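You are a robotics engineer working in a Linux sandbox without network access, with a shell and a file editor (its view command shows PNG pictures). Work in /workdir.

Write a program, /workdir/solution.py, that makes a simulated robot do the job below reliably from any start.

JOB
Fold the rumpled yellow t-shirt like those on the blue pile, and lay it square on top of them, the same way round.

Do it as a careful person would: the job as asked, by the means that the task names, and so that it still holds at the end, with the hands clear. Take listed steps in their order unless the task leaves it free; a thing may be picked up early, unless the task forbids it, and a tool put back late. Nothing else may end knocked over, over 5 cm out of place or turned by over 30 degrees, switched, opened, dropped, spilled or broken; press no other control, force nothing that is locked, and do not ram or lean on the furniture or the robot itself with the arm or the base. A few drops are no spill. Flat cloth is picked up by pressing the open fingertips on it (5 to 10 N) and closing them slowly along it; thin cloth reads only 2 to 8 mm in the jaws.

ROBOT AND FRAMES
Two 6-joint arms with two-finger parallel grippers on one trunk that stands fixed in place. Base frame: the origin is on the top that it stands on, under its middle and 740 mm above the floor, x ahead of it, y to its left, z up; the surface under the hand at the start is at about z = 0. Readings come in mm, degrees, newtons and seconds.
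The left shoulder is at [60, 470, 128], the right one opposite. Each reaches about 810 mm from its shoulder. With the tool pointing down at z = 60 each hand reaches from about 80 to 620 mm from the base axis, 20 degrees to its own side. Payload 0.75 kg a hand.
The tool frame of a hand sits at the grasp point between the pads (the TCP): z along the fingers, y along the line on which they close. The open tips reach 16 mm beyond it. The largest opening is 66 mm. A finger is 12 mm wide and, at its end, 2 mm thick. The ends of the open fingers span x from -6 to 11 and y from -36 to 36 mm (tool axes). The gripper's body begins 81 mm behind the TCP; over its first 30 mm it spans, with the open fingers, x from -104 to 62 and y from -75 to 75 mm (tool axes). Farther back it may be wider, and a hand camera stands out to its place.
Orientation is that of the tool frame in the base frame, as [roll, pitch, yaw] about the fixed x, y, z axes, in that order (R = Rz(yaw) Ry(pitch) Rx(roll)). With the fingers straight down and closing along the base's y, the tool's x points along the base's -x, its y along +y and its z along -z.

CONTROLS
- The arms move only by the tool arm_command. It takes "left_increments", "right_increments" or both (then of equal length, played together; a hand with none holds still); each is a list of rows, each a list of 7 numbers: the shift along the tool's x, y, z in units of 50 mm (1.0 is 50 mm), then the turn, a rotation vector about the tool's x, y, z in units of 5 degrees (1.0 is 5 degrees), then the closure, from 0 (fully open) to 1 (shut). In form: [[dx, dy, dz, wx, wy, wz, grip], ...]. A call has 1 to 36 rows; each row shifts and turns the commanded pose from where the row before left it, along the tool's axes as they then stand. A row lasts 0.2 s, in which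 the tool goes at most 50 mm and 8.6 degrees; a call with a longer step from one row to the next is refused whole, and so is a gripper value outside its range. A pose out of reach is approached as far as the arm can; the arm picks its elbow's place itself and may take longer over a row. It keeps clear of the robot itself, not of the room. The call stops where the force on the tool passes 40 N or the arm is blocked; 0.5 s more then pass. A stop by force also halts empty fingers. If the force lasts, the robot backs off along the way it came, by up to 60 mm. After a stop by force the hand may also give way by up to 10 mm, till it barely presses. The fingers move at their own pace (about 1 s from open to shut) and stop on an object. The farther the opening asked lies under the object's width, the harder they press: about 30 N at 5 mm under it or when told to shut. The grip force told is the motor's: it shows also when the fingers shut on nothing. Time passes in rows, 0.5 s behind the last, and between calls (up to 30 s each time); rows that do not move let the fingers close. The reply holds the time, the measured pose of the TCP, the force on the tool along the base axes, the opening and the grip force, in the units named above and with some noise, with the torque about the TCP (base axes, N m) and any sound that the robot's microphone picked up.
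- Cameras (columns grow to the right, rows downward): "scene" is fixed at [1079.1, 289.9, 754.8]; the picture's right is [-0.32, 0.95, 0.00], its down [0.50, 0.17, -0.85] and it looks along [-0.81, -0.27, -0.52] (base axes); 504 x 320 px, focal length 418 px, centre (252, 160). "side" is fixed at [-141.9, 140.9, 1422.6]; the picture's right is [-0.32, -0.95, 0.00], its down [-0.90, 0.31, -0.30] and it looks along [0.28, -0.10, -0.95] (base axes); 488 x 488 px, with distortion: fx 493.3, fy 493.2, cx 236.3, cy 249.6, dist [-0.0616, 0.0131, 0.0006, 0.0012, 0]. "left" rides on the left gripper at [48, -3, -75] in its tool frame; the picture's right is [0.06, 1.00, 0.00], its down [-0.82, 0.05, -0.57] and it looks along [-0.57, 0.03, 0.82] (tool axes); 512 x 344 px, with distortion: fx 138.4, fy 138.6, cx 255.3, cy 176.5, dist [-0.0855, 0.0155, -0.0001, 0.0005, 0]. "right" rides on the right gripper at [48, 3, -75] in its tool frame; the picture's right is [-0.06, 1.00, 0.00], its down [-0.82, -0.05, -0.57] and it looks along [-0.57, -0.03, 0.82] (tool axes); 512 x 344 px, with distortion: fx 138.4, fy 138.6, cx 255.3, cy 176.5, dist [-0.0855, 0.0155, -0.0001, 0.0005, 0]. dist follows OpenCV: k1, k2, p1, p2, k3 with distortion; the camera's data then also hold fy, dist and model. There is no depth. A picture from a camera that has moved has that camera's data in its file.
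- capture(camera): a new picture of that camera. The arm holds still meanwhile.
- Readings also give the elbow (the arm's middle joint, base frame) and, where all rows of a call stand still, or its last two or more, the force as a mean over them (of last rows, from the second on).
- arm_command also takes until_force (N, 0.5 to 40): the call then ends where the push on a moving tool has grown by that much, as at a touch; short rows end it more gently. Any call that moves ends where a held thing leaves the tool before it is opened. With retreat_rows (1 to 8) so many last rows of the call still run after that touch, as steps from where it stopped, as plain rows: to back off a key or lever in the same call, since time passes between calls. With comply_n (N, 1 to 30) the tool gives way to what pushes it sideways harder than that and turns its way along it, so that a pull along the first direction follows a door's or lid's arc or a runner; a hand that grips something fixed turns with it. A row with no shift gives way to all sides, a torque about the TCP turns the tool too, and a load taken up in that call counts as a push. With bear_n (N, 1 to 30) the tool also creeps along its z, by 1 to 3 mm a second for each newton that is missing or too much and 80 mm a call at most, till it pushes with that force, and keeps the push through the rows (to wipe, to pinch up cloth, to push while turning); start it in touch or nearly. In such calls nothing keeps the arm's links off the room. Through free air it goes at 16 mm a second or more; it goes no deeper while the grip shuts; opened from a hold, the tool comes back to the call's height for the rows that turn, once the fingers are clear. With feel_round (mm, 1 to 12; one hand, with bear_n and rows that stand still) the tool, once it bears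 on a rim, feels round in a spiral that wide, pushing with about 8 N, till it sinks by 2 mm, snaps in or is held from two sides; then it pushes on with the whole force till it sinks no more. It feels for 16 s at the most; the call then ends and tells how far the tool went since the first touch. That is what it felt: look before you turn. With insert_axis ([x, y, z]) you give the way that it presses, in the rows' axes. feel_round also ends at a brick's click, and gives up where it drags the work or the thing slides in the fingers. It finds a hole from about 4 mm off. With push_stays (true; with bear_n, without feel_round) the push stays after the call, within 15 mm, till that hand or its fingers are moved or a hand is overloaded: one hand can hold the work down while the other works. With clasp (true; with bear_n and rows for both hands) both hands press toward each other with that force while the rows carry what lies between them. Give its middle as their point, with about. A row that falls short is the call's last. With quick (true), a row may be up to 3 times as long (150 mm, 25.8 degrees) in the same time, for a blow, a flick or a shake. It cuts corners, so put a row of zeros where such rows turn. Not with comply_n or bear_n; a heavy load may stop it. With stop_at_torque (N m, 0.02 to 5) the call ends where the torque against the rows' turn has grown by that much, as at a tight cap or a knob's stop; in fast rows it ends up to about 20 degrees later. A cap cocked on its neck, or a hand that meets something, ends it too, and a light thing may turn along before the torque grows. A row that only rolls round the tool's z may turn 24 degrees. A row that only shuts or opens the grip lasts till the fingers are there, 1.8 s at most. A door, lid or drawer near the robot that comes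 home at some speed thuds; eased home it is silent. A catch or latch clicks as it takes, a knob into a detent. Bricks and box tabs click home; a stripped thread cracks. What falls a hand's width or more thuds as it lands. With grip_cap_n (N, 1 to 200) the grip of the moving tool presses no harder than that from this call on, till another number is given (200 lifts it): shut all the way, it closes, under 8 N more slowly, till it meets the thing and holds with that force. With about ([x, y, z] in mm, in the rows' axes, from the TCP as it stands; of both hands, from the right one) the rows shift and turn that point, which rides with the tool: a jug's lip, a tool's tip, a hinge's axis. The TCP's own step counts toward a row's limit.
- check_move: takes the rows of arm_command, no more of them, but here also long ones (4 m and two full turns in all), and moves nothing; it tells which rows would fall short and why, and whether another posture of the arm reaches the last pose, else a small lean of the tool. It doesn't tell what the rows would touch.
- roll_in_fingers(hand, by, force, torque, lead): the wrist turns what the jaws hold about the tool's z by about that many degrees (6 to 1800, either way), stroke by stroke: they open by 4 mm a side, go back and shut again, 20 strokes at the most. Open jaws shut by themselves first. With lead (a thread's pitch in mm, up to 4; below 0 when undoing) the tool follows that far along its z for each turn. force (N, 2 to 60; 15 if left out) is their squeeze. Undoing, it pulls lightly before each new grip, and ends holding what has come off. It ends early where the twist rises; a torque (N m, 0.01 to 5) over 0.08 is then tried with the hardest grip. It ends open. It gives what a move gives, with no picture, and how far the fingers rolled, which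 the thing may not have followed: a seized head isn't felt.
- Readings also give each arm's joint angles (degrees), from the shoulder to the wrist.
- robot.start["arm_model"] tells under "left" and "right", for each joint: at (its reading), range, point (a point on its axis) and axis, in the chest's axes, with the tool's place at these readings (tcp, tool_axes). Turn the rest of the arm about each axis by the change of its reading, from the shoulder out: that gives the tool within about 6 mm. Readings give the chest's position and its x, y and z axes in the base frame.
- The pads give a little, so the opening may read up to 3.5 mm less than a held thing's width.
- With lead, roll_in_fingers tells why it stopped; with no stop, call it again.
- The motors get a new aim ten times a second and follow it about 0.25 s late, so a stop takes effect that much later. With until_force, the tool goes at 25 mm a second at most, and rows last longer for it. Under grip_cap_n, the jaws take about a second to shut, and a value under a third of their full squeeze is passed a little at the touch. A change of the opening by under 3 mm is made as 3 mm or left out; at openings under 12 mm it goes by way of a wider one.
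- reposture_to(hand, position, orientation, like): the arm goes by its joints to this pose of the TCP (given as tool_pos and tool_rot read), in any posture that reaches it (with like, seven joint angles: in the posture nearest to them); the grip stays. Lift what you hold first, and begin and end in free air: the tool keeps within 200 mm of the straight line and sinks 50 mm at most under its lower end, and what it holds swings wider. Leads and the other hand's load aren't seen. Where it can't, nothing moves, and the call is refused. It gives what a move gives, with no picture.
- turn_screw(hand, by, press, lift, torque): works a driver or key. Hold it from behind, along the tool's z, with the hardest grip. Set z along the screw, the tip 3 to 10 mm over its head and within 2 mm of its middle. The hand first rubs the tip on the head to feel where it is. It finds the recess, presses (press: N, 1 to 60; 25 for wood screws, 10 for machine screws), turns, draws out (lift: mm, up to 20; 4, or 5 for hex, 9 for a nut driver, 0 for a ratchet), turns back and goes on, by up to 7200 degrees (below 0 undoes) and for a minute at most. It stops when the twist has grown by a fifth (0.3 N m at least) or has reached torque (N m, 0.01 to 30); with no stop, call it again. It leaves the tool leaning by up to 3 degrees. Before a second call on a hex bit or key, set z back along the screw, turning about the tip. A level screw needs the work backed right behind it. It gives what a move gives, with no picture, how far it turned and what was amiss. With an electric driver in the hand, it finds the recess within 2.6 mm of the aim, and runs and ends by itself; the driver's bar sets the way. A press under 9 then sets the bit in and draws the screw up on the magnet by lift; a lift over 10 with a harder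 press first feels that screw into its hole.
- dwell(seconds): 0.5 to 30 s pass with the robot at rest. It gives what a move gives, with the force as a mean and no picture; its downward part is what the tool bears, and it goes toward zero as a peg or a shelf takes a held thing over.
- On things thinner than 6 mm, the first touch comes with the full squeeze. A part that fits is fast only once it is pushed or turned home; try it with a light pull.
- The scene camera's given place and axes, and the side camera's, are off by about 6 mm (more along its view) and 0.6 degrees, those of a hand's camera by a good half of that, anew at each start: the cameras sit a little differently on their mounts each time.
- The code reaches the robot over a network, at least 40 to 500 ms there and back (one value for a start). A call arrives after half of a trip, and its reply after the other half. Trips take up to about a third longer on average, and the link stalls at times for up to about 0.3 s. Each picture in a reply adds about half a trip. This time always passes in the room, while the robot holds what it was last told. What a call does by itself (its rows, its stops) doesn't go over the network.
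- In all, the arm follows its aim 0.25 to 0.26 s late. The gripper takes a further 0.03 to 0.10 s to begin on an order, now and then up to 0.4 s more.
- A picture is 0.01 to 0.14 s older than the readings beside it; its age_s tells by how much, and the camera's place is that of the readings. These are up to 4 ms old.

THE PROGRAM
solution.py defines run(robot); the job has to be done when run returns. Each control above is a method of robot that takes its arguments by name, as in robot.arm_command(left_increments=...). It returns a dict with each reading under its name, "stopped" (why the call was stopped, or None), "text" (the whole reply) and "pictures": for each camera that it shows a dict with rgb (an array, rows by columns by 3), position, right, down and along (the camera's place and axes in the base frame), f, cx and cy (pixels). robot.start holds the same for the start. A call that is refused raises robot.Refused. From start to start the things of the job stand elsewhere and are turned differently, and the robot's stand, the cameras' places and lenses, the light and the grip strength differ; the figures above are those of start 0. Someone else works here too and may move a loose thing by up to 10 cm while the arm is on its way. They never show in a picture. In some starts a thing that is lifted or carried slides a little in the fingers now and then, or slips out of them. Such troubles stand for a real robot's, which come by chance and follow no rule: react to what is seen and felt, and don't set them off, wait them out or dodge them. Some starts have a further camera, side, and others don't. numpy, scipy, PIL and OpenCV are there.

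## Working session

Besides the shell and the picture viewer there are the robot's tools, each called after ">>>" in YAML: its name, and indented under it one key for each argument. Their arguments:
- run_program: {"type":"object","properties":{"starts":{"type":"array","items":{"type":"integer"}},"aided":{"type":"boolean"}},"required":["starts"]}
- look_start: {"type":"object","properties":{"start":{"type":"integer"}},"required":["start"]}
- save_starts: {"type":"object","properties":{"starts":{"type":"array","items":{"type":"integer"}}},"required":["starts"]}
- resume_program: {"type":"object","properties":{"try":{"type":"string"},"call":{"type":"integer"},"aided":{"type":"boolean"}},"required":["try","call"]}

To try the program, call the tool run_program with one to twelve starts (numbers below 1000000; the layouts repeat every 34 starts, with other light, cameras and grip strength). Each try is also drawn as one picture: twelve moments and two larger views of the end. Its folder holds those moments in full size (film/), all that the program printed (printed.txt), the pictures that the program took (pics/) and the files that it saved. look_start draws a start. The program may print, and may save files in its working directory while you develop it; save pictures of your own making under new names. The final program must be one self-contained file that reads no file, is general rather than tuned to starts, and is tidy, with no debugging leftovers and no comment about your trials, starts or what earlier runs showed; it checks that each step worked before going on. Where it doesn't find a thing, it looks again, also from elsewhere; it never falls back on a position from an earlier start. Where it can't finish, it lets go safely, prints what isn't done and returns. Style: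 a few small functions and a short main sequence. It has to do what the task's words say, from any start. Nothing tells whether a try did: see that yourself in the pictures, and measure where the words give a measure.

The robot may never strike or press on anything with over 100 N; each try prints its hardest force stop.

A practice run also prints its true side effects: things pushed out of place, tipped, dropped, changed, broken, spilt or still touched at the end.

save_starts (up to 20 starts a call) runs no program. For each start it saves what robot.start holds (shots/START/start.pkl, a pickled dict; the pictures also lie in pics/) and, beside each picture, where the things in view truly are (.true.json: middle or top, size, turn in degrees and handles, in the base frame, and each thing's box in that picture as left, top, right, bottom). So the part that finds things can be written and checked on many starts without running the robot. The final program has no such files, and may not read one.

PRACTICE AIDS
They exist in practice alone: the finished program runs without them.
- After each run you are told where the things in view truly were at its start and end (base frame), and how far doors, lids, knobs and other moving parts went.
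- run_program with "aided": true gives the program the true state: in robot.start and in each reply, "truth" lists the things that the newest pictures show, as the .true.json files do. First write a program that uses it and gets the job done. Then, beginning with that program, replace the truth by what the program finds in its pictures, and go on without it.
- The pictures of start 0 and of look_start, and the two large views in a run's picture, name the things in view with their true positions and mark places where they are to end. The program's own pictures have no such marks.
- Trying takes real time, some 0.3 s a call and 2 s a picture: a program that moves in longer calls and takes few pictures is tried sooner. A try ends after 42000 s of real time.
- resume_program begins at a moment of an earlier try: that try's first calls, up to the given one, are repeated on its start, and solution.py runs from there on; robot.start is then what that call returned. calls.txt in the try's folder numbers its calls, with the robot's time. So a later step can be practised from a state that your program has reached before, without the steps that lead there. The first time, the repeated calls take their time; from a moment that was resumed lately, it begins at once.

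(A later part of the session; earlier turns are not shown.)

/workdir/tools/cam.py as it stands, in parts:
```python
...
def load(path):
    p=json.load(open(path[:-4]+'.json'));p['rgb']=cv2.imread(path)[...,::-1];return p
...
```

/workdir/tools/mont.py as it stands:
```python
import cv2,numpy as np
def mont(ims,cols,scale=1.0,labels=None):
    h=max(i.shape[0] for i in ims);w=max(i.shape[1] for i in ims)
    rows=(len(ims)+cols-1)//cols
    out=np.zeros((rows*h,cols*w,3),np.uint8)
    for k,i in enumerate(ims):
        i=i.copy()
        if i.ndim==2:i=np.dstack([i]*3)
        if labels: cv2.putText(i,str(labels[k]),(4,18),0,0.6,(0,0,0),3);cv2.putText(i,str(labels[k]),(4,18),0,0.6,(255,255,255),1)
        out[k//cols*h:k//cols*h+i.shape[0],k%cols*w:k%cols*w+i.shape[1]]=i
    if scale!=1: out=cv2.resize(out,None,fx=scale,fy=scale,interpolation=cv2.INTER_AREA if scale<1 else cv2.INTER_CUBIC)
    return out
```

```bash
cd /workdir; cat dev/p4_grip.py dev/p5_spread.py
```

```text
def grip_pose(hand, point, closing, z=0.0):
    """The least turned and leant pose that sets both fingertips level at a point."""
    base = azimuth(hand, point)
    wanted = wrap(closing - 90 - base, 180)
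    options = [(abs(wanted) * (1 - share) + 0.5 * pitch, base + wanted * share, pitch)
               for share in np.linspace(0, 1, 10) for pitch in range(0, 50, 2)]
    for _, yaw, pitch in sorted(options):
        axis = np.append(direction(yaw) * np.sin(np.radians(pitch)), -np.cos(np.radians(pitch)))
        if reachable(hand, np.append(point + 6 * direction(base), z + 12), axis):
            return at(point, z, yaw, pitch)
    raise Trouble("a part of the shirt lies out of reach")


def backed(hand, pose, back, ahead=0.0, gap=OPENING):
    """The pose drawn back along its fingers and moved toward where its camera looks."""
    point = pose[:3] - attitude(hand, pose).apply([ahead, 0, back])
    point[:2] *= max(1, (20 + back) / np.linalg.norm(point[:2]))
    return np.r_[point, pose[3:6], gap]


def sight(arms, mask, poses, z):
    """Corrects grip poses by what each hand's camera sees from just above them."""
    shifts = {h: np.zeros(2) for h in poses}
    for _ in range(3):
        aimed = {h: poses[h] + np.r_[shifts[h], np.zeros(5)] for h in poses}
        arms.move({h: backed(h, aimed[h], 105, 18) for h in poses})
        before = dict(shifts)
        for h in poses:
            view = look(arms, h, z)
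            shifts[h] = shifts[h] + refine(view, view.yellow, moved(mask, shifts[h]) > 0, aimed[h][:2])
            show_sight(view, mask, shifts[h], poses[h])  # dev
        if all(np.linalg.norm(shifts[h] - before[h]) < 30 for h in poses):
            break
    log("sight", shifts)  # dev
    return {h: poses[h] + np.r_[shifts[h], np.zeros(5)] for h in poses}


def close_on(arms, poses, gap, **press):
    """Sets the open fingertips on the cloth and closes them along it."""
    arms.move({h: backed(h, poses[h], 45, gap=gap) for h in poses}, {**{h: backed(h, poses[h], 2, gap=gap) for h in poses}, "speed": 70})
    arms.move({**{h: arms.shifted(h) for h in poses}, "rows": 2}, {h: arms.shifted(h, gap=0) for h in poses}, **press)
    log("closed", {h: arms.gap(h) for h in poses})  # dev


def pinch(arms, mask, poses, gap=50, least=0.8):
    """Pinches the shirt at each hand's pose; a hand that misses looks and tries again, farther in."""
    inside = GRID[mask]
    for _ in range(3):
        close_on(arms, sight(arms, mask, poses, 3 + max(p[2] for p in poses.values())), gap, bear_n=7)
        missed = [h for h in poses if not least < arms.gap(h) < 25]
        if not missed:
            return
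        release(arms, missed)
        poses = {h: poses[h] + np.r_[7 * inward(inside, poses[h][:2]), np.zeros(5)] for h in missed}
    raise Trouble("the shirt could not be pinched")


def carry(arms, *steps, speed=220):
    """Moves with the shirt in the shut hands, and checks that it has stayed there."""
    hands = [h for h in HANDS if arms.way[h][6] == 0]
    if not arms.move(*steps, speed=speed) or any(arms.gap(h) < 0.6 for h in hands):
        raise Trouble("the shirt slipped or caught")


def release(arms, hands, gap=40):
    arms.move({h: arms.shifted(h, gap=gap) for h in hands}, {h: arms.shifted(h, dz=35, gap=gap) for h in hands},
              {h: backed(h, arms.shifted(h, dz=60), 70, gap=gap) for h in hands})


def inward(inside, point):
    return unit(inside[np.linalg.norm(inside - point, axis=1) < 55].mean(0) - point)


def extreme(mask, toward, near=(0, 0), within=np.inf):
    """The outline's farthest point along a heading."""
    points = outline(mask)
    return points[np.argmax(points @ direction(toward) - 3 * np.maximum(np.linalg.norm(points - near, axis=1) - within, 0))]


def pinch_edge(arms, mask, corners):
    """Takes an edge by its two corners, the jaws closing across it."""
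    across = heading(corners["left"] - corners["right"]) + 90
    pinch(arms, mask, {h: grip_pose(h, c + 18 * inward(GRID[mask], c), across) for h, c in corners.items()}, 40)


HEM_GRIP, CUFF_GRIP = np.array([18.0, 149.0]), np.array([292.0, 220.0])
STRIP_GRIP, HEM_GOAL, SPINE = 66.0, 330.0, 205.0


def pick_up(arms, room, shirt, aside):
    """Takes a fold of the shirt near its middle, first without pressing it flat; gives the hand that has it."""
    for z, press in ((29, {}), (4, {"bear_n": 7}), (4, {"bear_n": 9})):
        view = look_at(arms, GRID[shirt].mean(0), 300, 20)
        if aside is None:
            shirt = blob(view.yellow & (view.sharpness > 0) & grown(shirt, 130))
        if not (shirt & view.yellow).any():
            raise Trouble("the shirt is no longer where it was seen")
        inside = GRID[depth(shirt) > min(40, depth(shirt).max() - 3)]
        point = inside[np.linalg.norm(inside - GRID[shirt].mean(0) - (0 if aside is None else aside), axis=1).argmin()]
        hand = room.hem_hand if radius(room.hem_hand, point) < 620 else room.sleeve_hand
        z += PILE_TOP * (np.abs(room.pile.local(point)) < PILE[0] + 30).all()
        pose = grip_pose(hand, point, azimuth(hand, point) + 90, z)
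        arms.move({**PARK, hand: backed(hand, pose, 110)})
        close_on(arms, {hand: pose}, OPENING, **press)
        if arms.gap(hand) > 1.5:
            return hand
        release(arms, [hand], OPENING)
    raise Trouble("the shirt could not be picked up")


def take_lowest(arms, room, holder, taker, top, run, low):
    """Hangs the shirt from one hand, trails it on the table and pinches its end."""
    lane = room.plan(90 * SIDE[holder] + np.arange(-45, 46, 15), CORNERS * [170, 80] + [150, 0],
                     lambda f: strain(holder, f(0, 0), 560) + strain(holder, f(run, 0), 540) + strain(taker, f(40, 0), 500) + strain(taker, f(160, 0), 600))
    yaw = azimuth(holder, lane.origin)
    carry(arms, {holder: arms.shifted(holder, dz=150)}, {holder: at(lane.origin, top + 90, yaw), OTHER[holder]: PARK[OTHER[holder]]})
    carry(arms, {holder: at(lane(20, 0), top, yaw)}, {holder: at(lane(run, 0), low, (yaw + azimuth(holder, lane(run, 0))) / 2)})
    if taker == holder:
        set_down(arms, holder)
    end = lane(80, 0)
    for height in (300, 170):
        arms.move({taker: view_pose(taker, end, height)})
        view = look(arms, taker, 3)
        tail = blob(view.yellow & (view.sharpness > 0) & grown(room.table, 50))
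        if not tail.any():
            raise Trouble("the shirt's end was not seen")
        end = extreme(tail, lane.angle + 180)
    way = inward(GRID[tail], end)
    pinch(arms, tail, {taker: grip_pose(taker, end + 18 * way, heading(way))}, 46)


def set_down(arms, hand):
    arms.move({hand: arms.shifted(hand, dz=min(0, 90 - arms.way[hand][2]))})
    release(arms, [hand], OPENING)


def span(arms):
    return np.linalg.norm(arms.way["left"][:3] - arms.way["right"][:3])


def lay(arms, line, width, path, lower=None):
    """Hangs the shirt from both hands, draws it back to a line along a path of (distance, height) and lets go."""
    turn = wrap(line.angle + 90 - heading(arms.way["left"] - arms.way["right"]))
    facing = {h: line.angle - 90 * SIDE[h] for h in HANDS}
    yaws = {h: facing[h] + np.clip(wrap(arms.way[h][3] + turn - facing[h]), -20, 20) for h in HANDS}

    def poses(out, z):
        while True:
            step = {h: at(line(out, SIDE[h] * width / 2), z - 30 * (h == lower and z > 100), yaws[h]) for h in HANDS}
            if out <= 0 or all(np.linalg.norm(step[h][:3] - SHOULDER[h]) < 745 for h in HANDS):
                return step
            out -= 10

    carry(arms, {h: arms.shifted(h, dz=max(0, 110 - arms.way[h][2])) for h in HANDS}, poses(path[0][0] / 2, path[0][1]))
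    carry(arms, poses(*path[0]), {"rows": 2})
    snap(arms, "hang")  # dev
    carry(arms, *(poses(*p) for p in path[1:]), speed=240)
    release(arms, HANDS)


def open_up(arms, room, shirt, aside):
    """Finds a sleeve and the hem corner opposite, and lays the shirt out from them; gives where their line lies."""
    hem, sleeve = room.hem_hand, room.sleeve_hand
    take_lowest(arms, room, pick_up(arms, room, shirt, aside), sleeve, 400, 430, 130)
    for holder in (sleeve, hem, sleeve):
        if arms.way[OTHER[holder]][6] == 0:
            set_down(arms, OTHER[holder])
        take_lowest(arms, room, holder, OTHER[holder], 485, 490, 190)
        log("span", span(arms))  # dev
        if span(arms) > 425:
            break
    width = min(span(arms), 470)
    corner, free = (0, SIDE[hem] * width / 2), (320, SIDE[hem] * (width / 2 - 110))
    line = room.plan(np.arange(-35, 36, 5), [corner, free, (200, -SIDE[hem] * 90), (0, -corner[1])],
                     lambda f: strain(hem, f(corner), 560) + strain(sleeve, f(free), 590) + strain(sleeve, f(0, -corner[1]), 560))
    lay(arms, line, width, [(380, 400), (400, 310), (130, 130), (0, 25)])
    return Frame(line(corner), line.angle)


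def folding_effort(frame):
    """How hard it is for the arms to fold a shirt that lies in this frame."""
    sides = sum(np.minimum(*strains((frame(HEM_GRIP * [1, s]), frame(CUFF_GRIP * [1, s]), 600))) for s in (1, -1))
    hem = np.minimum(*strains(*((frame(u, STRIP_GRIP), frame(u, -STRIP_GRIP), limit) for u, limit in ((18, 630), (HEM_GOAL, 700)))))
    return sides + hem + np.minimum(*strains((frame(SPINE, STRIP_GRIP), frame(SPINE, -STRIP_GRIP), 570)))


def folding_place(room):
    """Where to lay the shirt flat: with the collar away from the pile, so that the folded shirt is not in its way."""
    return room.plan(90 * SIDE[room.sleeve_hand] + np.arange(-20, 21, 5), SHIRT, folding_effort)


def lay_side(arms, room, place, shirt, hem, sleeve):
    """Lifts the shirt by the hem corner and sleeve tip of one side and draws it flat toward the robot."""
    pinch_edge(arms, shirt, {room.hem_hand: hem, room.sleeve_hand: sleeve})
    collar = SIDE[room.sleeve_hand]
    line = Frame(place(162, 178 * collar), place.angle - 74 * collar)
    lay(arms, line, min(span(arms) + 45, 320), [(450, 530), (470, 450), (350, 300), (150, 170), (10, 25)], room.hem_hand)


def fit_shirt(shirt):
    """The frame (at the hem, heading to the collar) of the flat shirt most like a mask, and how alike they are."""
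    votes, middle = np.where(shirt, 1, -1), GRID[shirt].mean(0)

    def laid(angle):
        frame = Frame(middle - 220 * direction(angle), angle)
        model = painted(frame(SHIRT))
        shift = least_clash(np.float32(model), votes, 90)[0]
        frame = Frame(frame.origin + shift, angle)
        model = painted(frame(SHIRT))
        return (model & shirt).sum() / (model | shirt).sum(), angle, frame

    rough = max(laid(angle) for angle in range(0, 360, 12))[1]
    likeness, _, frame = max(laid(rough + turn) for turn in np.arange(-8, 8.1, 1))
    return frame, likeness


def side_corners(shirt, frame, side):
    """A side's hem corner and sleeve tip, and how far they lie from where a flat shirt has them."""
    places = frame(0, 157 * side), frame(330, 255 * side)
    corners = [extreme(shirt, frame.angle + side * turn, place, 110) for turn, place in zip((135, 70), places)]
    return corners, sum(np.linalg.norm(c - p) for c, p in zip(corners, places))


def spread_out(arms, room):
    """Works on the shirt till it lies flat and face down at the folding place; gives its mask and frame."""
    place, far, corner = folding_place(room), SIDE[room.hem_hand], None
    while arms.reading["t"] < TIME_LIMIT:
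        shirt, face_up = room.find_shirt()
        frame, likeness = fit_shirt(shirt)
        (hem, sleeve), off = side_corners(shirt, frame, far)
        near_off = side_corners(shirt, frame, -far)[1]
        usable = likeness > 0.64 and off < 150 and abs(wrap(frame.angle - place.angle)) < 40
        aside = -90 * frame.axes[0] if likeness > 0.64 else None
        if corner:
            hem, sleeve = extreme(shirt, corner.angle + 110 * far, corner.origin, 50), extreme(shirt, corner.angle)
            usable = 270 < np.linalg.norm(hem - sleeve) < 390 and abs(corner.local(sleeve)[1]) < 210
            aside = -90 * far * corner.axes[1]
        elif usable and not face_up and likeness > 0.87 and off < 60 and near_off < 90:
            if room.cost(frame, SHIRT, folding_effort) < room.cost(place, SHIRT, folding_effort) + 40000:
                show_shirt("state", [hem, sleeve], frame(SHIRT), "FLAT %.2f %d %d" % (likeness, off, near_off))  # dev
                return shirt, frame
        log("state", round(likeness, 3), "up" if face_up else "down", round(off), round(near_off), frame.origin.round(), wrap(frame.angle), usable)  # dev
        show_shirt("state", [hem, sleeve], None if corner else frame(SHIRT), "%s %.2f %s %d %d" % (usable, likeness, "up" if face_up else "down", off, near_off))  # dev
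        if usable and strain(room.hem_hand, hem, 700) + strain(room.sleeve_hand, sleeve, 700) < 2500:
            corner = lay_side(arms, room, place, shirt, hem, sleeve)
        else:
            corner = open_up(arms, room, shirt, aside)
    raise Trouble("the shirt could not be laid flat in time")
```

```bash
cd /workdir; cat dev/p6_fold.py dev/p7_stack.py dev/p8_main.py dev/p0_dev.py
```

```text
def edge(mask, frame, u, side):
    """How far to one side the mask reaches at u."""
    points = frame.local(GRID[mask])
    across = side * points[np.abs(points[:, 0] - u) < 8, 1]
    if not len(across):
        raise Trouble("the shirt does not lie as expected")
    return np.percentile(across, 98)


def fold_side(arms, shirt, frame, side):
    """Folds one side with its sleeve in, with a hand at the hem and one at the cuff."""
    tip = frame.local(side_corners(shirt, frame, side)[0][1])[0]
    cuff = [(u, edge(shirt, frame, u, side)) for u in np.clip(tip, 310, 350) - np.arange(42, 5, -4)]
    clear = (grip for grip in cuff if np.linalg.norm(frame(grip[0], side * grip[1])) > 108)
    grips = [(22, edge(shirt, frame, 22, side)), next(clear, cuff[-1])]
    hands = share_out((*(frame(u, side * v) for u, v in grips), 600))
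    pinch(arms, shirt, {h: grip_pose(h, frame(u, side * (v - 8)), frame.angle + 90) for h, (u, v) in zip(hands, grips)}, 36)
    travels = {h: frame(stretch, -side * (2 * (v - crease) - 52)) - frame.origin
               for h, (_, v), crease, stretch in zip(hands, grips, HEM_AND_SHOULDER_CREASE, (2, 6))}
    start, steps = dict(arms.way), []
    for angle in np.radians([30, 60, 90, 120, 150, 180]):
        size = (1 - 0.1 * abs(np.sin(2 * angle))) / 2
        steps.append({h: at(start[h][:2] + travels[h] * (0.5 - size * np.cos(angle)),
                            max(16, 0.85 * size * np.linalg.norm(travels[h]) * np.sin(angle)), start[h][3]) for h in HANDS})
    carry(arms, *steps, speed=200)
    release(arms, HANDS, 36)


HEM_AND_SHOULDER_CREASE = (76, 87)


def fold_hem(arms, room, angle):
    """Folds the strip in two, carrying the hem by its corners to the shoulders."""
    strip = room.find_shirt(6)[0]
    middle, size = box(strip, angle)
    show_shirt("strip", [], middle(CORNERS * size / 2), "%d x %d" % tuple(size))  # dev
    log("strip", size.round(), middle.origin.round(), middle.angle)  # dev
    if not (370 < size[0] < 450 and 150 < size[1] < 225):
        raise Trouble("the sides did not stay folded")
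    frame = Frame(middle(-size[0] / 2, 0), middle.angle)
    corners = [frame(18, s * (edge(strip, frame, 24, s) - 7)) for s in (1, -1)]
    centre = (edge(strip, frame, HEM_GOAL, 1) - edge(strip, frame, HEM_GOAL, -1)) / 2
    goals = [frame(HEM_GOAL, centre + s * np.linalg.norm(corners[0] - corners[1]) / 2) for s in (1, -1)]
    hands = share_out((*corners, 640), (*goals, 710))
    toward = {h: frame.angle - 90 * s for h, s in zip(hands, (1, -1))}
    pinch(arms, strip, {h: leaning(grip_pose(h, c, frame.angle + 90), toward[h], 6) for h, c in zip(hands, corners)}, 40, 1.8)
    start = dict(arms.way)
    carry(arms, *({h: leaning(at((1 - share) * start[h][:2] + share * goal, z, start[h][3]), toward[h], 10) for h, goal in zip(hands, goals)}
                  for share, z in ((0.07, 55), (0.27, 126), (0.5, 150), (0.73, 128), (0.92, 76), (1, 36))), speed=200)
    release(arms, HANDS, 36)
    return frame.angle


def fold(arms, room, shirt, frame):
    """Folds the flat shirt; gives the heading from the fold to the collar."""
    near = -np.sign(frame.axes[1, 0])
    for side in (near, -near):
        fold_side(arms, shirt, frame, side)
    return fold_hem(arms, room, frame.angle)


def slide_pile(arms, room, goal, lean):
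    """Slides the pile sideways, with two fingertips against its lowest shirt, till it is level with the goal."""
    for _ in range(3):
        pile = room.pile
        way = pile.local(goal)[1]
        if abs(way) < 16:
            return
        push = Frame(pile.origin, pile.angle + 90 * np.sign(way))
        hand = min(HANDS, key=lambda h: radius(h, pile.origin))
        yaw = azimuth(hand, pile.origin) + wrap(push.angle - azimuth(hand, pile.origin), 180)

        def behind(u, z):
            return {hand: leaning(at(push(u - 100, 0), z, yaw, gap=OPENING), push.angle, lean)}

        arms.move({**PARK, **behind(-40, 130)}, behind(-40, 45))
        arms.move(behind(-30, 10), speed=80)
        for u in np.linspace(0, abs(way) + lean / 3, int(abs(way) / 100) + 2)[1:]:
            if not arms.move(behind(u, 10), speed=100):
                break
        arms.move(behind(u - 25, 20), behind(u - 40, 130))
        room.find_pile(push(abs(way), 0))
    raise Trouble("the pile could not be slid into place")


def laying_place(room):
    """The nearest place to the pile's side at which both hands can lay the shirt on it."""
    ways = np.arange(-340, 341, 10)
    places = Frame(room.pile(np.c_[0 * ways, ways]), room.pile.angle)
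    effort = np.minimum(*strains(*((places(u, 82), places(u, -82), 690) for u in (-85, 120))))
    effort += sum(np.maximum(70 - np.linalg.norm(places(c), axis=1), 0) ** 2 for c in PILE)
    return places.origin[np.argmin(effort * 0.2 + np.abs(ways) + 300 * (ways != 0))]


def take_folded(arms, room, angle):
    """Grips all layers at both ends of the fold; gives the folded shirt's frame and size."""
    for depth_in in (12, 16, 20):
        packet = room.find_shirt(14)[0]
        frame, size = box(packet, angle)
        show_shirt("packet", [], frame(CORNERS * size / 2), "%d x %d" % tuple(size))  # dev
        log("packet", size.round(), frame.origin.round(), frame.angle)  # dev
        if not (175 < size[0] < 265 and 150 < size[1] < 235):
            raise Trouble("the shirt did not stay folded")
        turn = wrap(room.pile.angle + 180 - frame.angle)
        hands = share_out((room.pile(0, -82), room.pile(0, 82), 600))
        poses = {}
        for hand, side in zip(hands, (1, -1)):
            across = side * (edge(packet, frame, 28 - size[0] / 2, side) - 20)
            spine = edge(packet, Frame(frame.origin, frame.angle + 90), across, 1)
            point = frame(depth_in - spine, across)
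            ahead = azimuth(hand, point) + wrap(frame.angle + 90 - azimuth(hand, point), 180)
            yaw = min(ahead + np.array([-180, 0, 180]), key=lambda y: max(abs(y - azimuth(hand, point)), abs(y + turn - azimuth(hand, room.pile.origin))))
            poses[hand] = leaning(leaning(at(point, 9, yaw), frame.angle - 90 * side, 17), frame.angle, 15)
        poses = sight(arms, packet, poses, 14)
        arms.move({h: backed(h, poses[h], 40, gap=48) for h in HANDS}, {**{h: backed(h, poses[h], 0, gap=48) for h in HANDS}, "speed": 70})
        arms.move({**{h: arms.shifted(h) for h in HANDS}, "rows": 3}, bear_n=8)
        arms.move({**{h: arms.shifted(h, dz=-5, gap=0) for h in HANDS}, "rows": 3}, {"rows": 2})
        log("straddled", {h: arms.gap(h) for h in HANDS})  # dev
        if min(arms.gap(h) for h in HANDS) > 4.5:
            return Frame((poses["left"][:2] + poses["right"][:2]) / 2, frame.angle), size
        release(arms, HANDS)
    raise Trouble("the folded shirt could not be gripped")


def lay_on_pile(arms, room, grip, size):
    """Lifts the folded shirt by its fold and lays it on the pile, turned over so that the collar shows."""
    half = np.linalg.norm((arms.way["left"] - arms.way["right"])[:2]) / 2
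    sides = {h: np.sign(grip.local(arms.way[h][:2])[1]) for h in HANDS}
    yaws = {h: arms.way[h][3] - grip.angle for h in HANDS}
    turn = wrap(room.pile.angle + 180 - grip.angle)

    def held(point, z, share):
        frame = Frame(point, grip.angle + share * turn)
        return {h: leaning(at(frame(0, sides[h] * half), z, frame.angle + yaws[h]), frame.angle - 90 * sides[h], 17) for h in HANDS}

    end = 24 - size[0] / 2
    lifted, over = grip(80, 0), room.pile(end + 200, 0)
    carry(arms, held(grip(20, 0), 80, 0), held(lifted, 180, 0), held(lifted, 285, 0), speed=170)
    carry(arms, *(held(lifted + share * (over - lifted), 285, share) for share in np.linspace(0.1, 1, 10)), speed=150)
    snap(arms, "hang")  # dev
    carry(arms, *(held(room.pile(end + u, 0), z, 1) for u, z in ((205, 240), (120, 180), (45, 112), (0, 60))), speed=130)
    release(arms, HANDS, 36)


def lies_neatly(arms, room):
    """Whether the shirt lies on the pile with its front up, square and about as large."""
    view = look_at(arms, room.pile.origin, 300, 60)
    shirt = blob(view.yellow & (view.sharpness > 0) & (distance(room.pile.origin) < 330))
    if not shirt.any():
        return False
    frame, size = box(shirt, room.pile.angle)
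    LAST[:] = [rgb_of(view), shirt]; img = rgb_of(view); draw(img, room.pile(PILE), (255, 0, 0)); draw(img, frame(CORNERS * size / 2), (0, 110, 0)); save("laid", img)  # dev
    log("laid", room.pile.local(frame.origin).round(), size.round(), round(frame.angle - room.pile.angle), TRUTH)  # dev
    offset = np.abs(room.pile.local(frame.origin)).max()
    return offset < 45 and np.abs(size - 2 * PILE[0]).max() < 50 and (view.red & shirt).sum() > 30


def stack(arms, room, angle):
    """Brings the pile within reach of both hands, lays the folded shirt on it and slides it back."""
    home = room.find_pile(room.pile.origin).origin
    try:
        slide_pile(arms, room, laying_place(room), 8)
        lay_on_pile(arms, room, *take_folded(arms, room, angle))
        neat = lies_neatly(arms, room)
    finally:
        let_go(arms, room)
        slide_pile(arms, room, home, 30)
    if not neat:
        raise Trouble("the shirt does not lie neatly on the pile")


TIME_LIMIT = 900
TIME_LIMIT = 290  # dev


def let_go(arms, room):
    """Sets down what the hands still hold, on free table, and opens them."""
    shut = [h for h in HANDS if arms.way[h][6] < 20]
    holding = [h for h in shut if arms.gap(h) > 0.6]
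    if len(holding) == 1 and arms.way[holding[0]][2] > 100:
        hand = holding[0]
        spot = room.plan([0], CORNERS * 120, lambda f: strain(hand, f.origin, 480) + strain(OTHER[hand], f.origin, 600)).origin
        arms.move({OTHER[hand]: PARK[OTHER[hand]], hand: at(spot, 480, azimuth(hand, spot))}, {hand: at(spot, 70, azimuth(hand, spot))})
    elif holding:
        arms.move({h: arms.shifted(h, dz=min(0, 70 - arms.way[h][2])) for h in holding})
    if shut:
        release(arms, shut, OPENING)


def run(robot):
    arms, room, problem = Arms(robot), None, "time ran out"
    while arms.reading["t"] < TIME_LIMIT:
        try:
            room = room or Room(arms)
            shirt, frame = spread_out(arms, room)
            stack(arms, room, fold(arms, room, shirt, frame))
            problem = None
            break
        except (Trouble, robot.Refused) as trouble:
            problem = trouble
            log("TROUBLE", trouble)  # dev
            let_go(arms, room)
            if "neatly" in str(trouble) or "folded" in str(trouble): break  # dev
    arms.move(PARK)
    snap(arms, "end")  # dev
    print("Not done: %s." % problem if problem else "The shirt is folded and lies on the pile.")
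import os as _os, time as _time, json as _json, traceback as _tb
import numpy as np, cv2
_T0 = _time.time()
_LOG = open("log.txt", "a")
START = int(_os.getcwd().split("start")[-1].split("_")[0]) if "start" in _os.getcwd() else -1
RESUMED = False
_N = [0]; TRUTH = {}; LAST = [None, None]; _MOS = [None, None]
def log(*a):
    print("[%5.0f]" % (_time.time() - _T0), *a, file=_LOG, flush=True)
def note_truth(r):
    for x in r.get("truth", []) or []:
        if "yellow" in x["name"]: TRUTH["shirt"] = x
        if "blue" in x["name"] and x["centre"][2] > 20: TRUTH["pile"] = x
    return r
def log_reading(r, aim, hands):
    note_truth(r)
    s = "t=%.1f" % r["t"]
    for h in hands:
        s += " | %s %s e%s w%.1f F%s" % (h[0], np.round(r[h + "_tool_pos"]).astype(int).tolist(), np.round(np.array(r[h + "_tool_pos"]) - aim[h][0]).astype(int).tolist(), r[h + "_gripper_width"], np.round(r[h + "_wrist_force"]).astype(int).tolist())
    extra = [l for l in r["text"].split("\n") if l and not l.startswith(("t:", "left_", "right_", "chest", "left joints", "right joints", "stops so"))]
    log(s, r["stopped"] or "", [e for e in extra if e != r["stopped"]] or "")
def save(tag, rgb):
    _N[0] += 1; log("saved", _N[0], tag)
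    cv2.imwrite("d%03d_%s.jpg" % (_N[0], tag), np.ascontiguousarray(rgb[..., ::-1]), [cv2.IMWRITE_JPEG_QUALITY, 92])
def mark(img, xy, col=(255, 0, 0), r=4):
    cv2.circle(img, tuple(int(v) for v in np.round(to_cell(np.asarray(xy)[:2]))), r, col, 1, cv2.LINE_AA)
def draw(img, poly, col):
    cv2.polylines(img, [np.round(to_cell(poly)).astype(np.int32)], True, col, 1)
def mark_truth(img):
    t = TRUTH.get("shirt")
    if t:
        for p, c in zip(t["own_corners"] + [t["neck"]], [(0, 0, 255), (0, 160, 255), (255, 0, 255), (160, 0, 160), (0, 0, 0)]):
            mark(img, p, c, 2); mark(img, p, c, 1)
        log("truth", t["own_corners"], t["neck"], t.get("lies_open"), t.get("top_z"))
def rgb_of(view):
    return np.ascontiguousarray(np.clip(view.top * 190, 0, 255).astype(np.uint8) * (view.sharpness > 0)[..., None])
def merge_picture(view, shift, votes, k):
    img = np.dstack([moved(c, shift) for c in np.moveaxis(rgb_of(view), 2, 0)]).astype(np.uint8)
    good = moved((view.known | grown(blob(view.yellow), 0)) & (view.sharpness > 0), shift) > 0
    if k: img = np.where((good & ~_MOS[1])[..., None], img, _MOS[0]); good |= _MOS[1]; log("merged", k, shift)
    _MOS[:] = img, good
    return img
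def show_shirt(tag, points=(), poly=None, text=""):
    img = np.ascontiguousarray(LAST[0]).copy(); mark_truth(img)
    for p in points: mark(img, p, (255, 0, 0), 5)
    if poly is not None: draw(img, poly, (0, 110, 0))
    img = img[70:370, 90:470].copy(); cv2.putText(img, text, (4, 292), 0, 0.6, (255, 0, 0), 2); save(tag, img)
def show_sight(view, mask, shift, pose):
    img = rgb_of(view); draw(img, outline(mask) + shift, (0, 110, 0)); mark_truth(img); p = pose[:2] + shift
    for s in (1, -1): mark(img, p + s * 22 * direction(pose[3] + 90), (255, 0, 0), 2)
    c, r = np.round(to_cell(p)).astype(int); img = np.pad(img, ((60, 60), (60, 60), (0, 0)))
    save("sight", cv2.resize(img[r:r + 120, c:c + 120], None, fx=2, fy=2, interpolation=cv2.INTER_CUBIC))
def snap(arms, tag):
    save(tag, arms.picture("scene")["rgb"])
P = dict(inset=18, turn=0, gap=40, span=315, drop=0)
```

```bash
cd /workdir; cat tools/dm.py tools/sum.sh; bash tools/sum.sh 034 | cut -c1-220 | head -150
```

```text
import sys,glob,cv2,numpy as np
sys.path.insert(0,'/workdir/tools')
from mont import mont
# dm.py run starts pattern cols scale
run=sys.argv[1];starts=sys.argv[2].split(',');pat=sys.argv[3];cols=int(sys.argv[4]);sc=float(sys.argv[5])
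if starts==['all']: starts=sorted([d.split('start')[1] for d in glob.glob(f'/workdir/runs/{run}_start*')],key=int)
S=[];L=[]
for s in starts:
    fs=sorted(sum([glob.glob(f'/workdir/runs/{run}_start{s}/d*{p}*.jpg') for p in pat.split(',')],[]))
    for f in fs:
        im=cv2.imread(f)
        if im.shape[:2]==(525,700): im=im[60:430,110:590]
        S.append(im);L.append(s+' '+f.split('/')[-1][1:-4])
cv2.imwrite('/workdir/view/a.png',mont(S,cols,sc,L))
for d in runs/$1_start*; do echo "== ${d#*start}: $(awk '/ t=/{for(i=1;i<=NF;i++) if($i ~ /^t=/) t=int(substr($i,3))} /span|state |TROUBLE|strip |packet |straddled|laid |stopped|out of reach|closed.*: 0.0/ && !/saved/{s=$0; sub(/^\[ *[0-9]+\] /,"",s); if(s ~ /stopped/) s="STOP " substr(s,index(s,"stopped")+8,70); else if (s ~ /out of reach/) s="REACH"; else if (s ~ /^span/) s=substr(s,1,8); else if (s ~ /^state/) {split(s,a," "); s=a[2] a[3] " " a[4] "/" a[5]} else s=substr(s,1,60); printf "%s@%d; ", s, t}' $d/log.txt)"; done
== 0: 0.271down 361/420@13; span 423@66; span 343@89; span 370@115; 0.645down 91/221@132; 0.812up 123/140@164; closed {'right': 0.0}@173; closed {'left': 0.0}@205; closed {'left': 0.0}@212; closed {'left': 0.0}@218; TROU
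== 1: 0.2up 343/353@12; span 382@68; span 421@90; span 441@114; 0.637down 89/191@129; 0.846up 109/72@159; 0.807down 136/99@184; 0.871up 57/72@209; 0.863down 105/54@235; 0.867up 76/91@264; TROUBLE the shirt could not be l
== 12: 0.209up 333/327@18; span 316@84; closed {'right': 0.0}@108; span 351@116; span 386@141; 0.657down 45/228@161; 0.644down 232/94@192; closed {'left': 0.0}@203; span 430@268; 0.637down 253/45@289; closed {'right': 0.
== 13: 0.202up 330/333@10; span 413@62; span 393@84; span 366@110; 0.54up 115/254@128; 0.543up 256/247@153; closed {'right': 0.0}@163; span 429@219; 0.635up 223/30@232; closed {'right': 0.0}@243; REACH@271; 0.158down 357
== 17: 0.201down 354/360@13; span 423@77; span 440@104; 0.605down 71/229@119; 0.823up 107/48@151; 0.717down 81/227@182; 0.844up 106/98@209; 0.843down 77/116@235; 0.91up 99/38@266; TROUBLE the shirt could not be laid flat
== 196: 0.223down 337/449@12; span 382@71; span 391@94; span 419@118; 0.643down 36/247@134; 0.746up 185/42@166; closed {'left': 0.0}@177; span 412@235; span 399@262; span 395@285; TROUBLE the shirt could not be laid flat
== 2: 0.219down 335/320@18; span 397@84; span 378@109; span 392@136; 0.682up 81/211@155; STOP in row 19 (left hand): the held thing left the tool; the commanded pos@175; TROUBLE the shirt slipped or caught@175; 0.16down 
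== 3: 0.2down 351/332@18; span 356@88; closed {'right': 0.0}@116; closed {'right': 0.0}@127; closed {'right': 0.0}@139; TROUBLE the shirt could not be pinched@141; 0.172down 354/371@153; REACH@179; 0.156down 379/384@191;
== 4: 0.211up 333/334@18; span 409@75; span 383@99; span 432@123; 0.584down 99/201@143; 0.839up 76/84@177; 0.873down 133/57@206; closed {'left': 3.1, 'right': 0.0}@215; 0.865up 98/68@243; 0.743down 206/81@272; closed {'l
== 55: 0.206down 333/349@16; span 400@84; span 397@111; span 385@141; 0.491up 218/196@156; closed {'right': 0.0}@167; span 422@234; span 439@260; 0.729up 28/209@277; TROUBLE the shirt could not be laid flat in time@306; 
== 7: 0.204up 351/332@18; span 417@95; span 438@122; 0.622down 68/199@144; 0.711up 136/141@180; closed {'left': 5.3, 'right': 0.0}@192; 0.656down 139/216@225; 0.801up 97/132@260; closed {'left': 4.6, 'right': 0.0}@272; c
== 8: 0.239up 302/303@18; span 352@79; span 429@104; 0.594down 107/212@126; 0.903up 65/59@157; 0.921down 77/54@188; 0.89up 58/94@221; 0.895down 85/41@254; 0.889up 53/86@287; TROUBLE the shirt could not be laid flat in ti
```

```bash
cd /workdir; python tools/dm.py 034 8,1,17,4 state 6 0.8
```

```text
(no output)
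```

View /workdir/view/a.png

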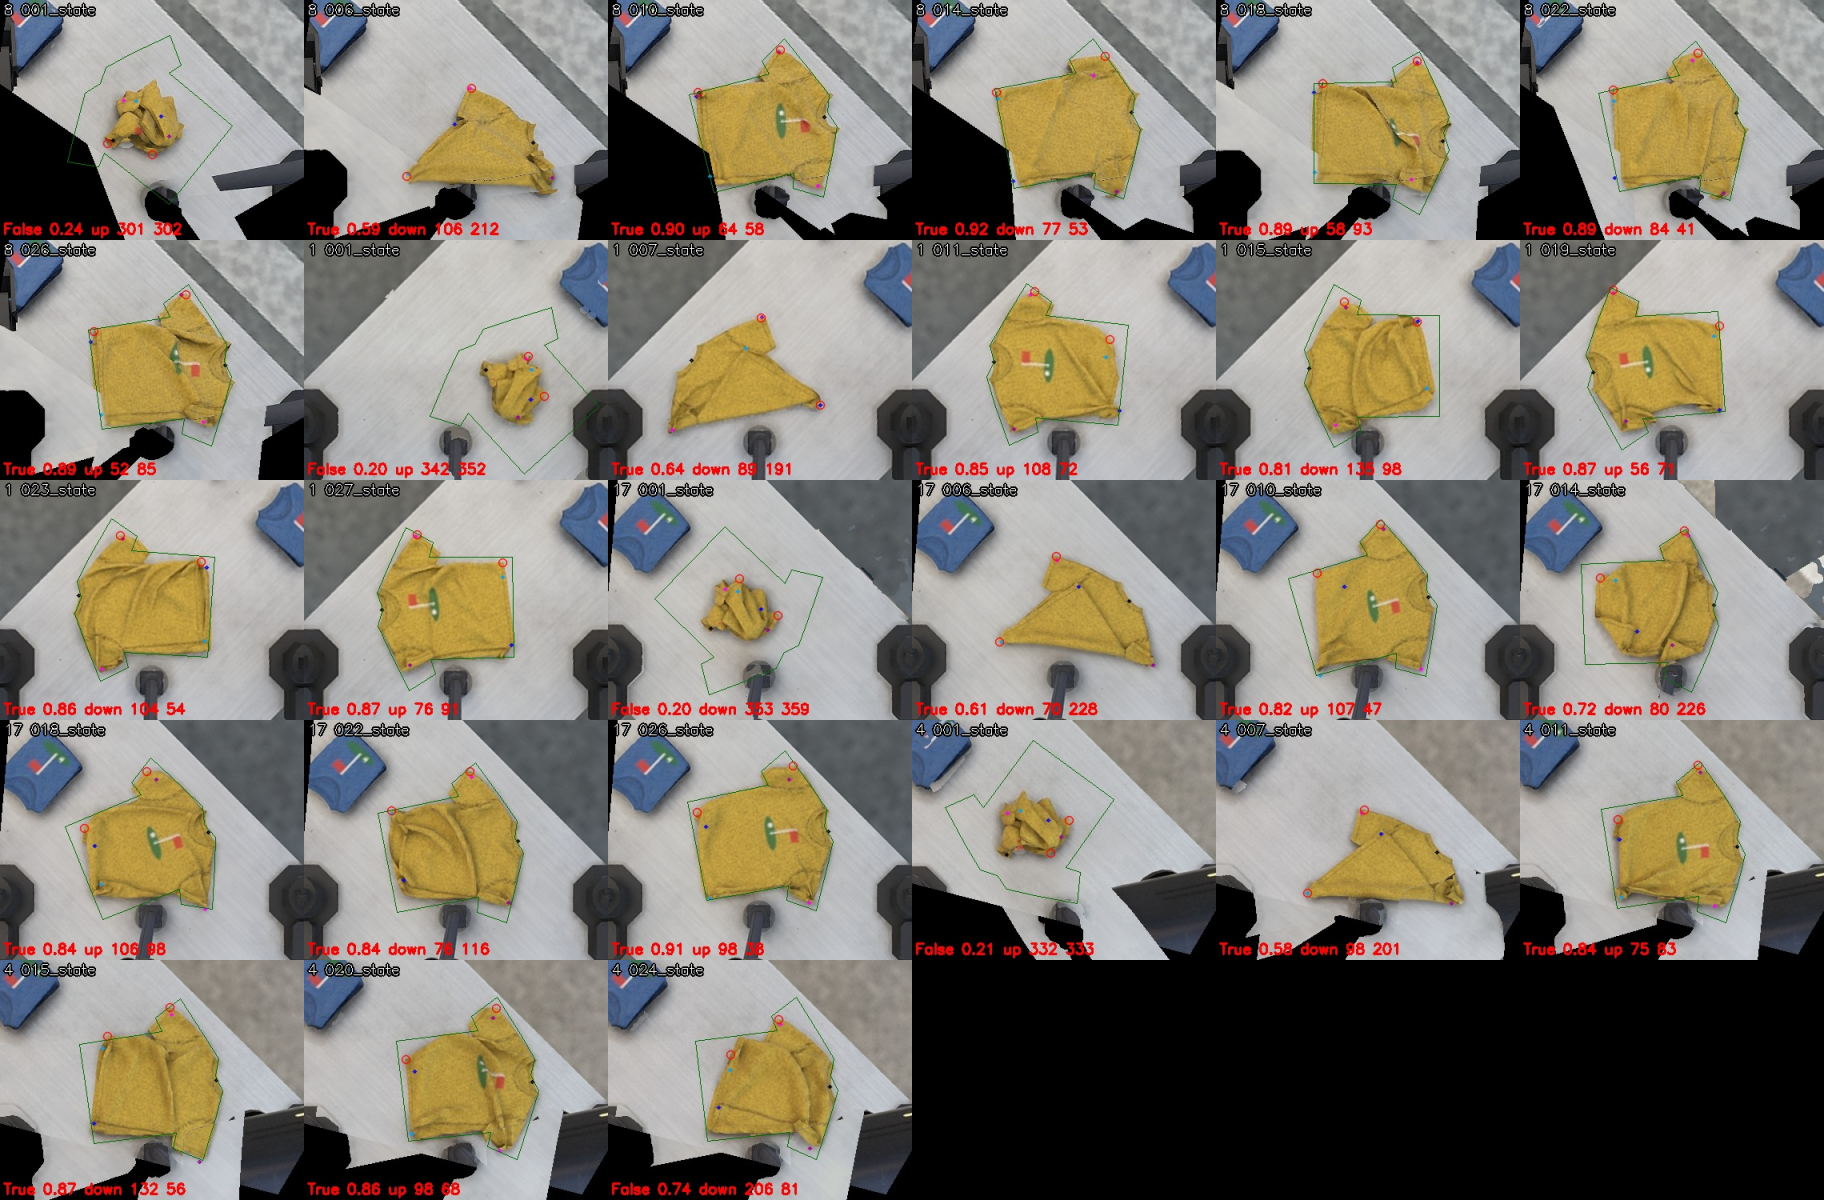

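```bash
cd /workdir; python tools/dm.py 034 8,1,17,4 hang 6 0.62
```

```text
(no output)
```

View /workdir/view/a.png

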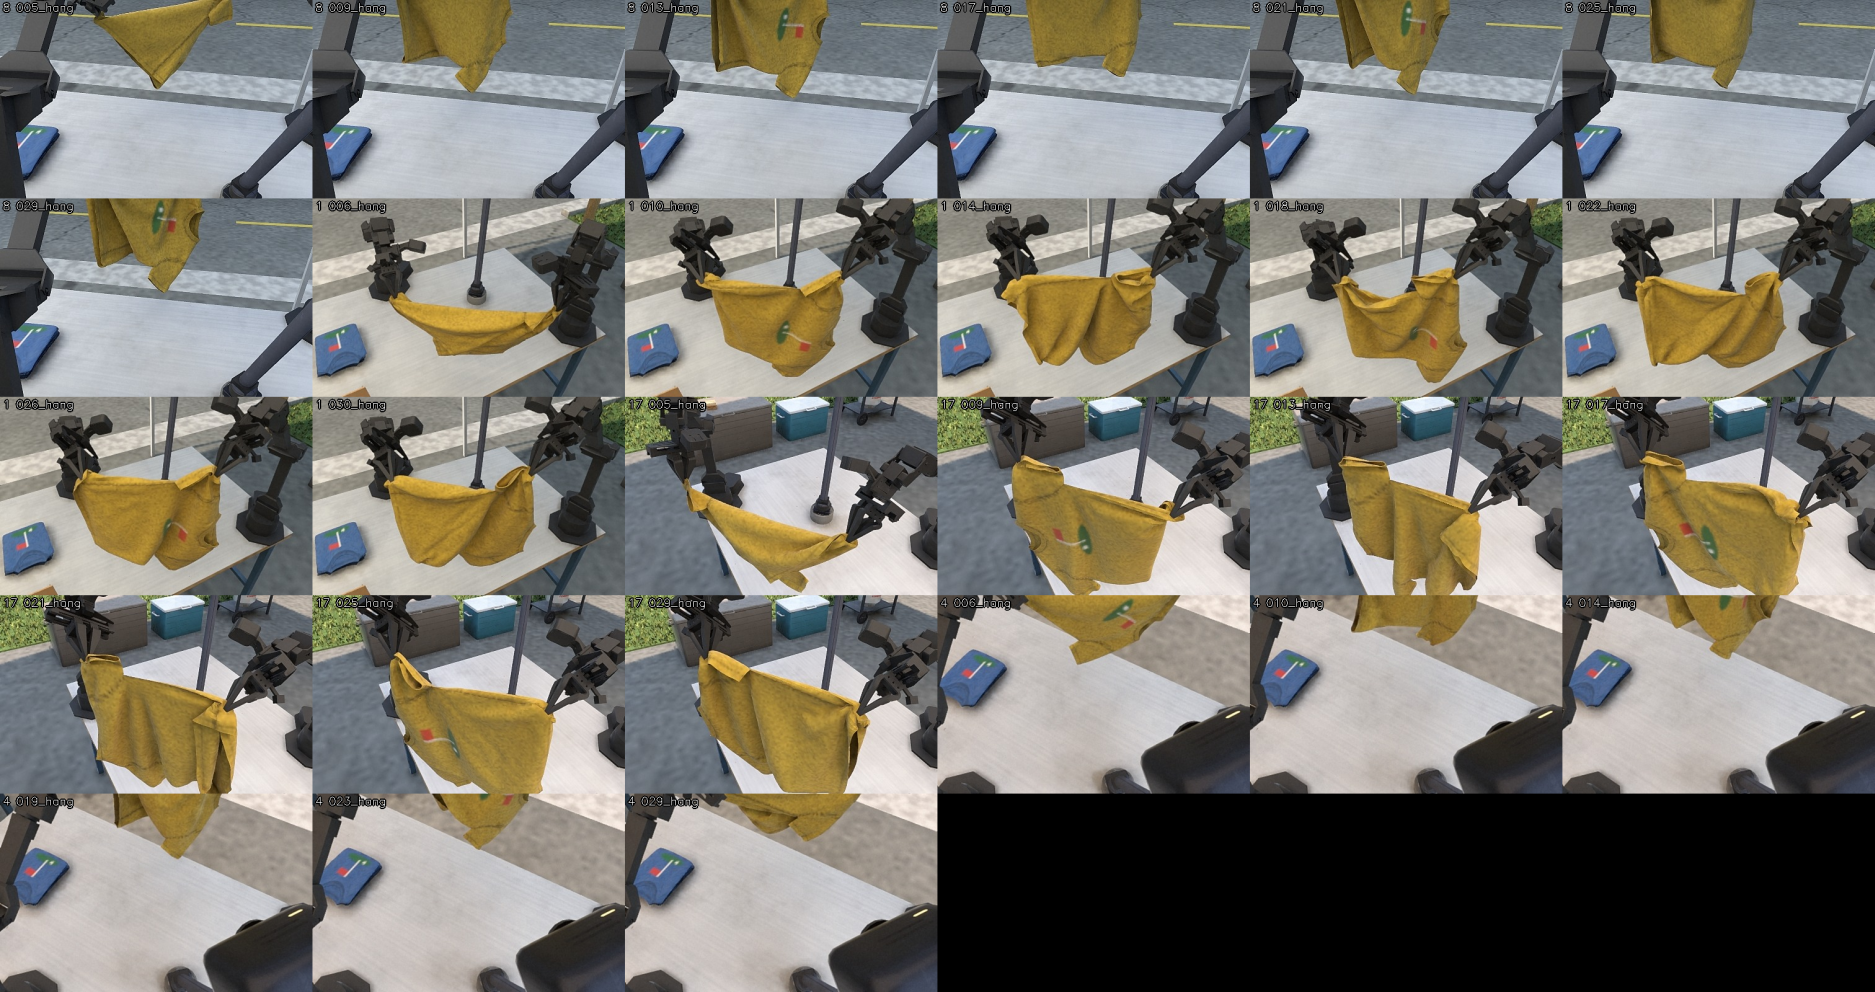

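```bash
cd /workdir; python tools/dm.py 034 0,2,3,7,12,13,55,196 state 7 0.68; python - <<'E'
import json,glob,collections
c=collections.Counter()
for f in glob.glob('/workdir/shots/*/pics/*.true.json'):
    d=json.load(open(f))
    for x in (d if isinstance(d,list) else d.get('things',[])): c[x['name']]+=1
print(c)
E
which gcc cc g++; python -c "import mujoco" ; python -c "import numba"
```

```text
Counter({'folded blue t-shirt': 388, 'yellow t-shirt': 200, 'sale sign': 64})which: no gcc in (/usr/local/sbin:/usr/local/bin:/usr/sbin:/usr/bin:/sbin:/bin)
which: no cc in (/usr/local/sbin:/usr/local/bin:/usr/sbin:/usr/bin:/sbin:/bin)
which: no g++ in (/usr/local/sbin:/usr/local/bin:/usr/sbin:/usr/bin:/sbin:/bin)
Traceback (most recent call last):
  File "<string>", line 1, in <module>
    import numba
ModuleNotFoundError: No module named 'numba'
```

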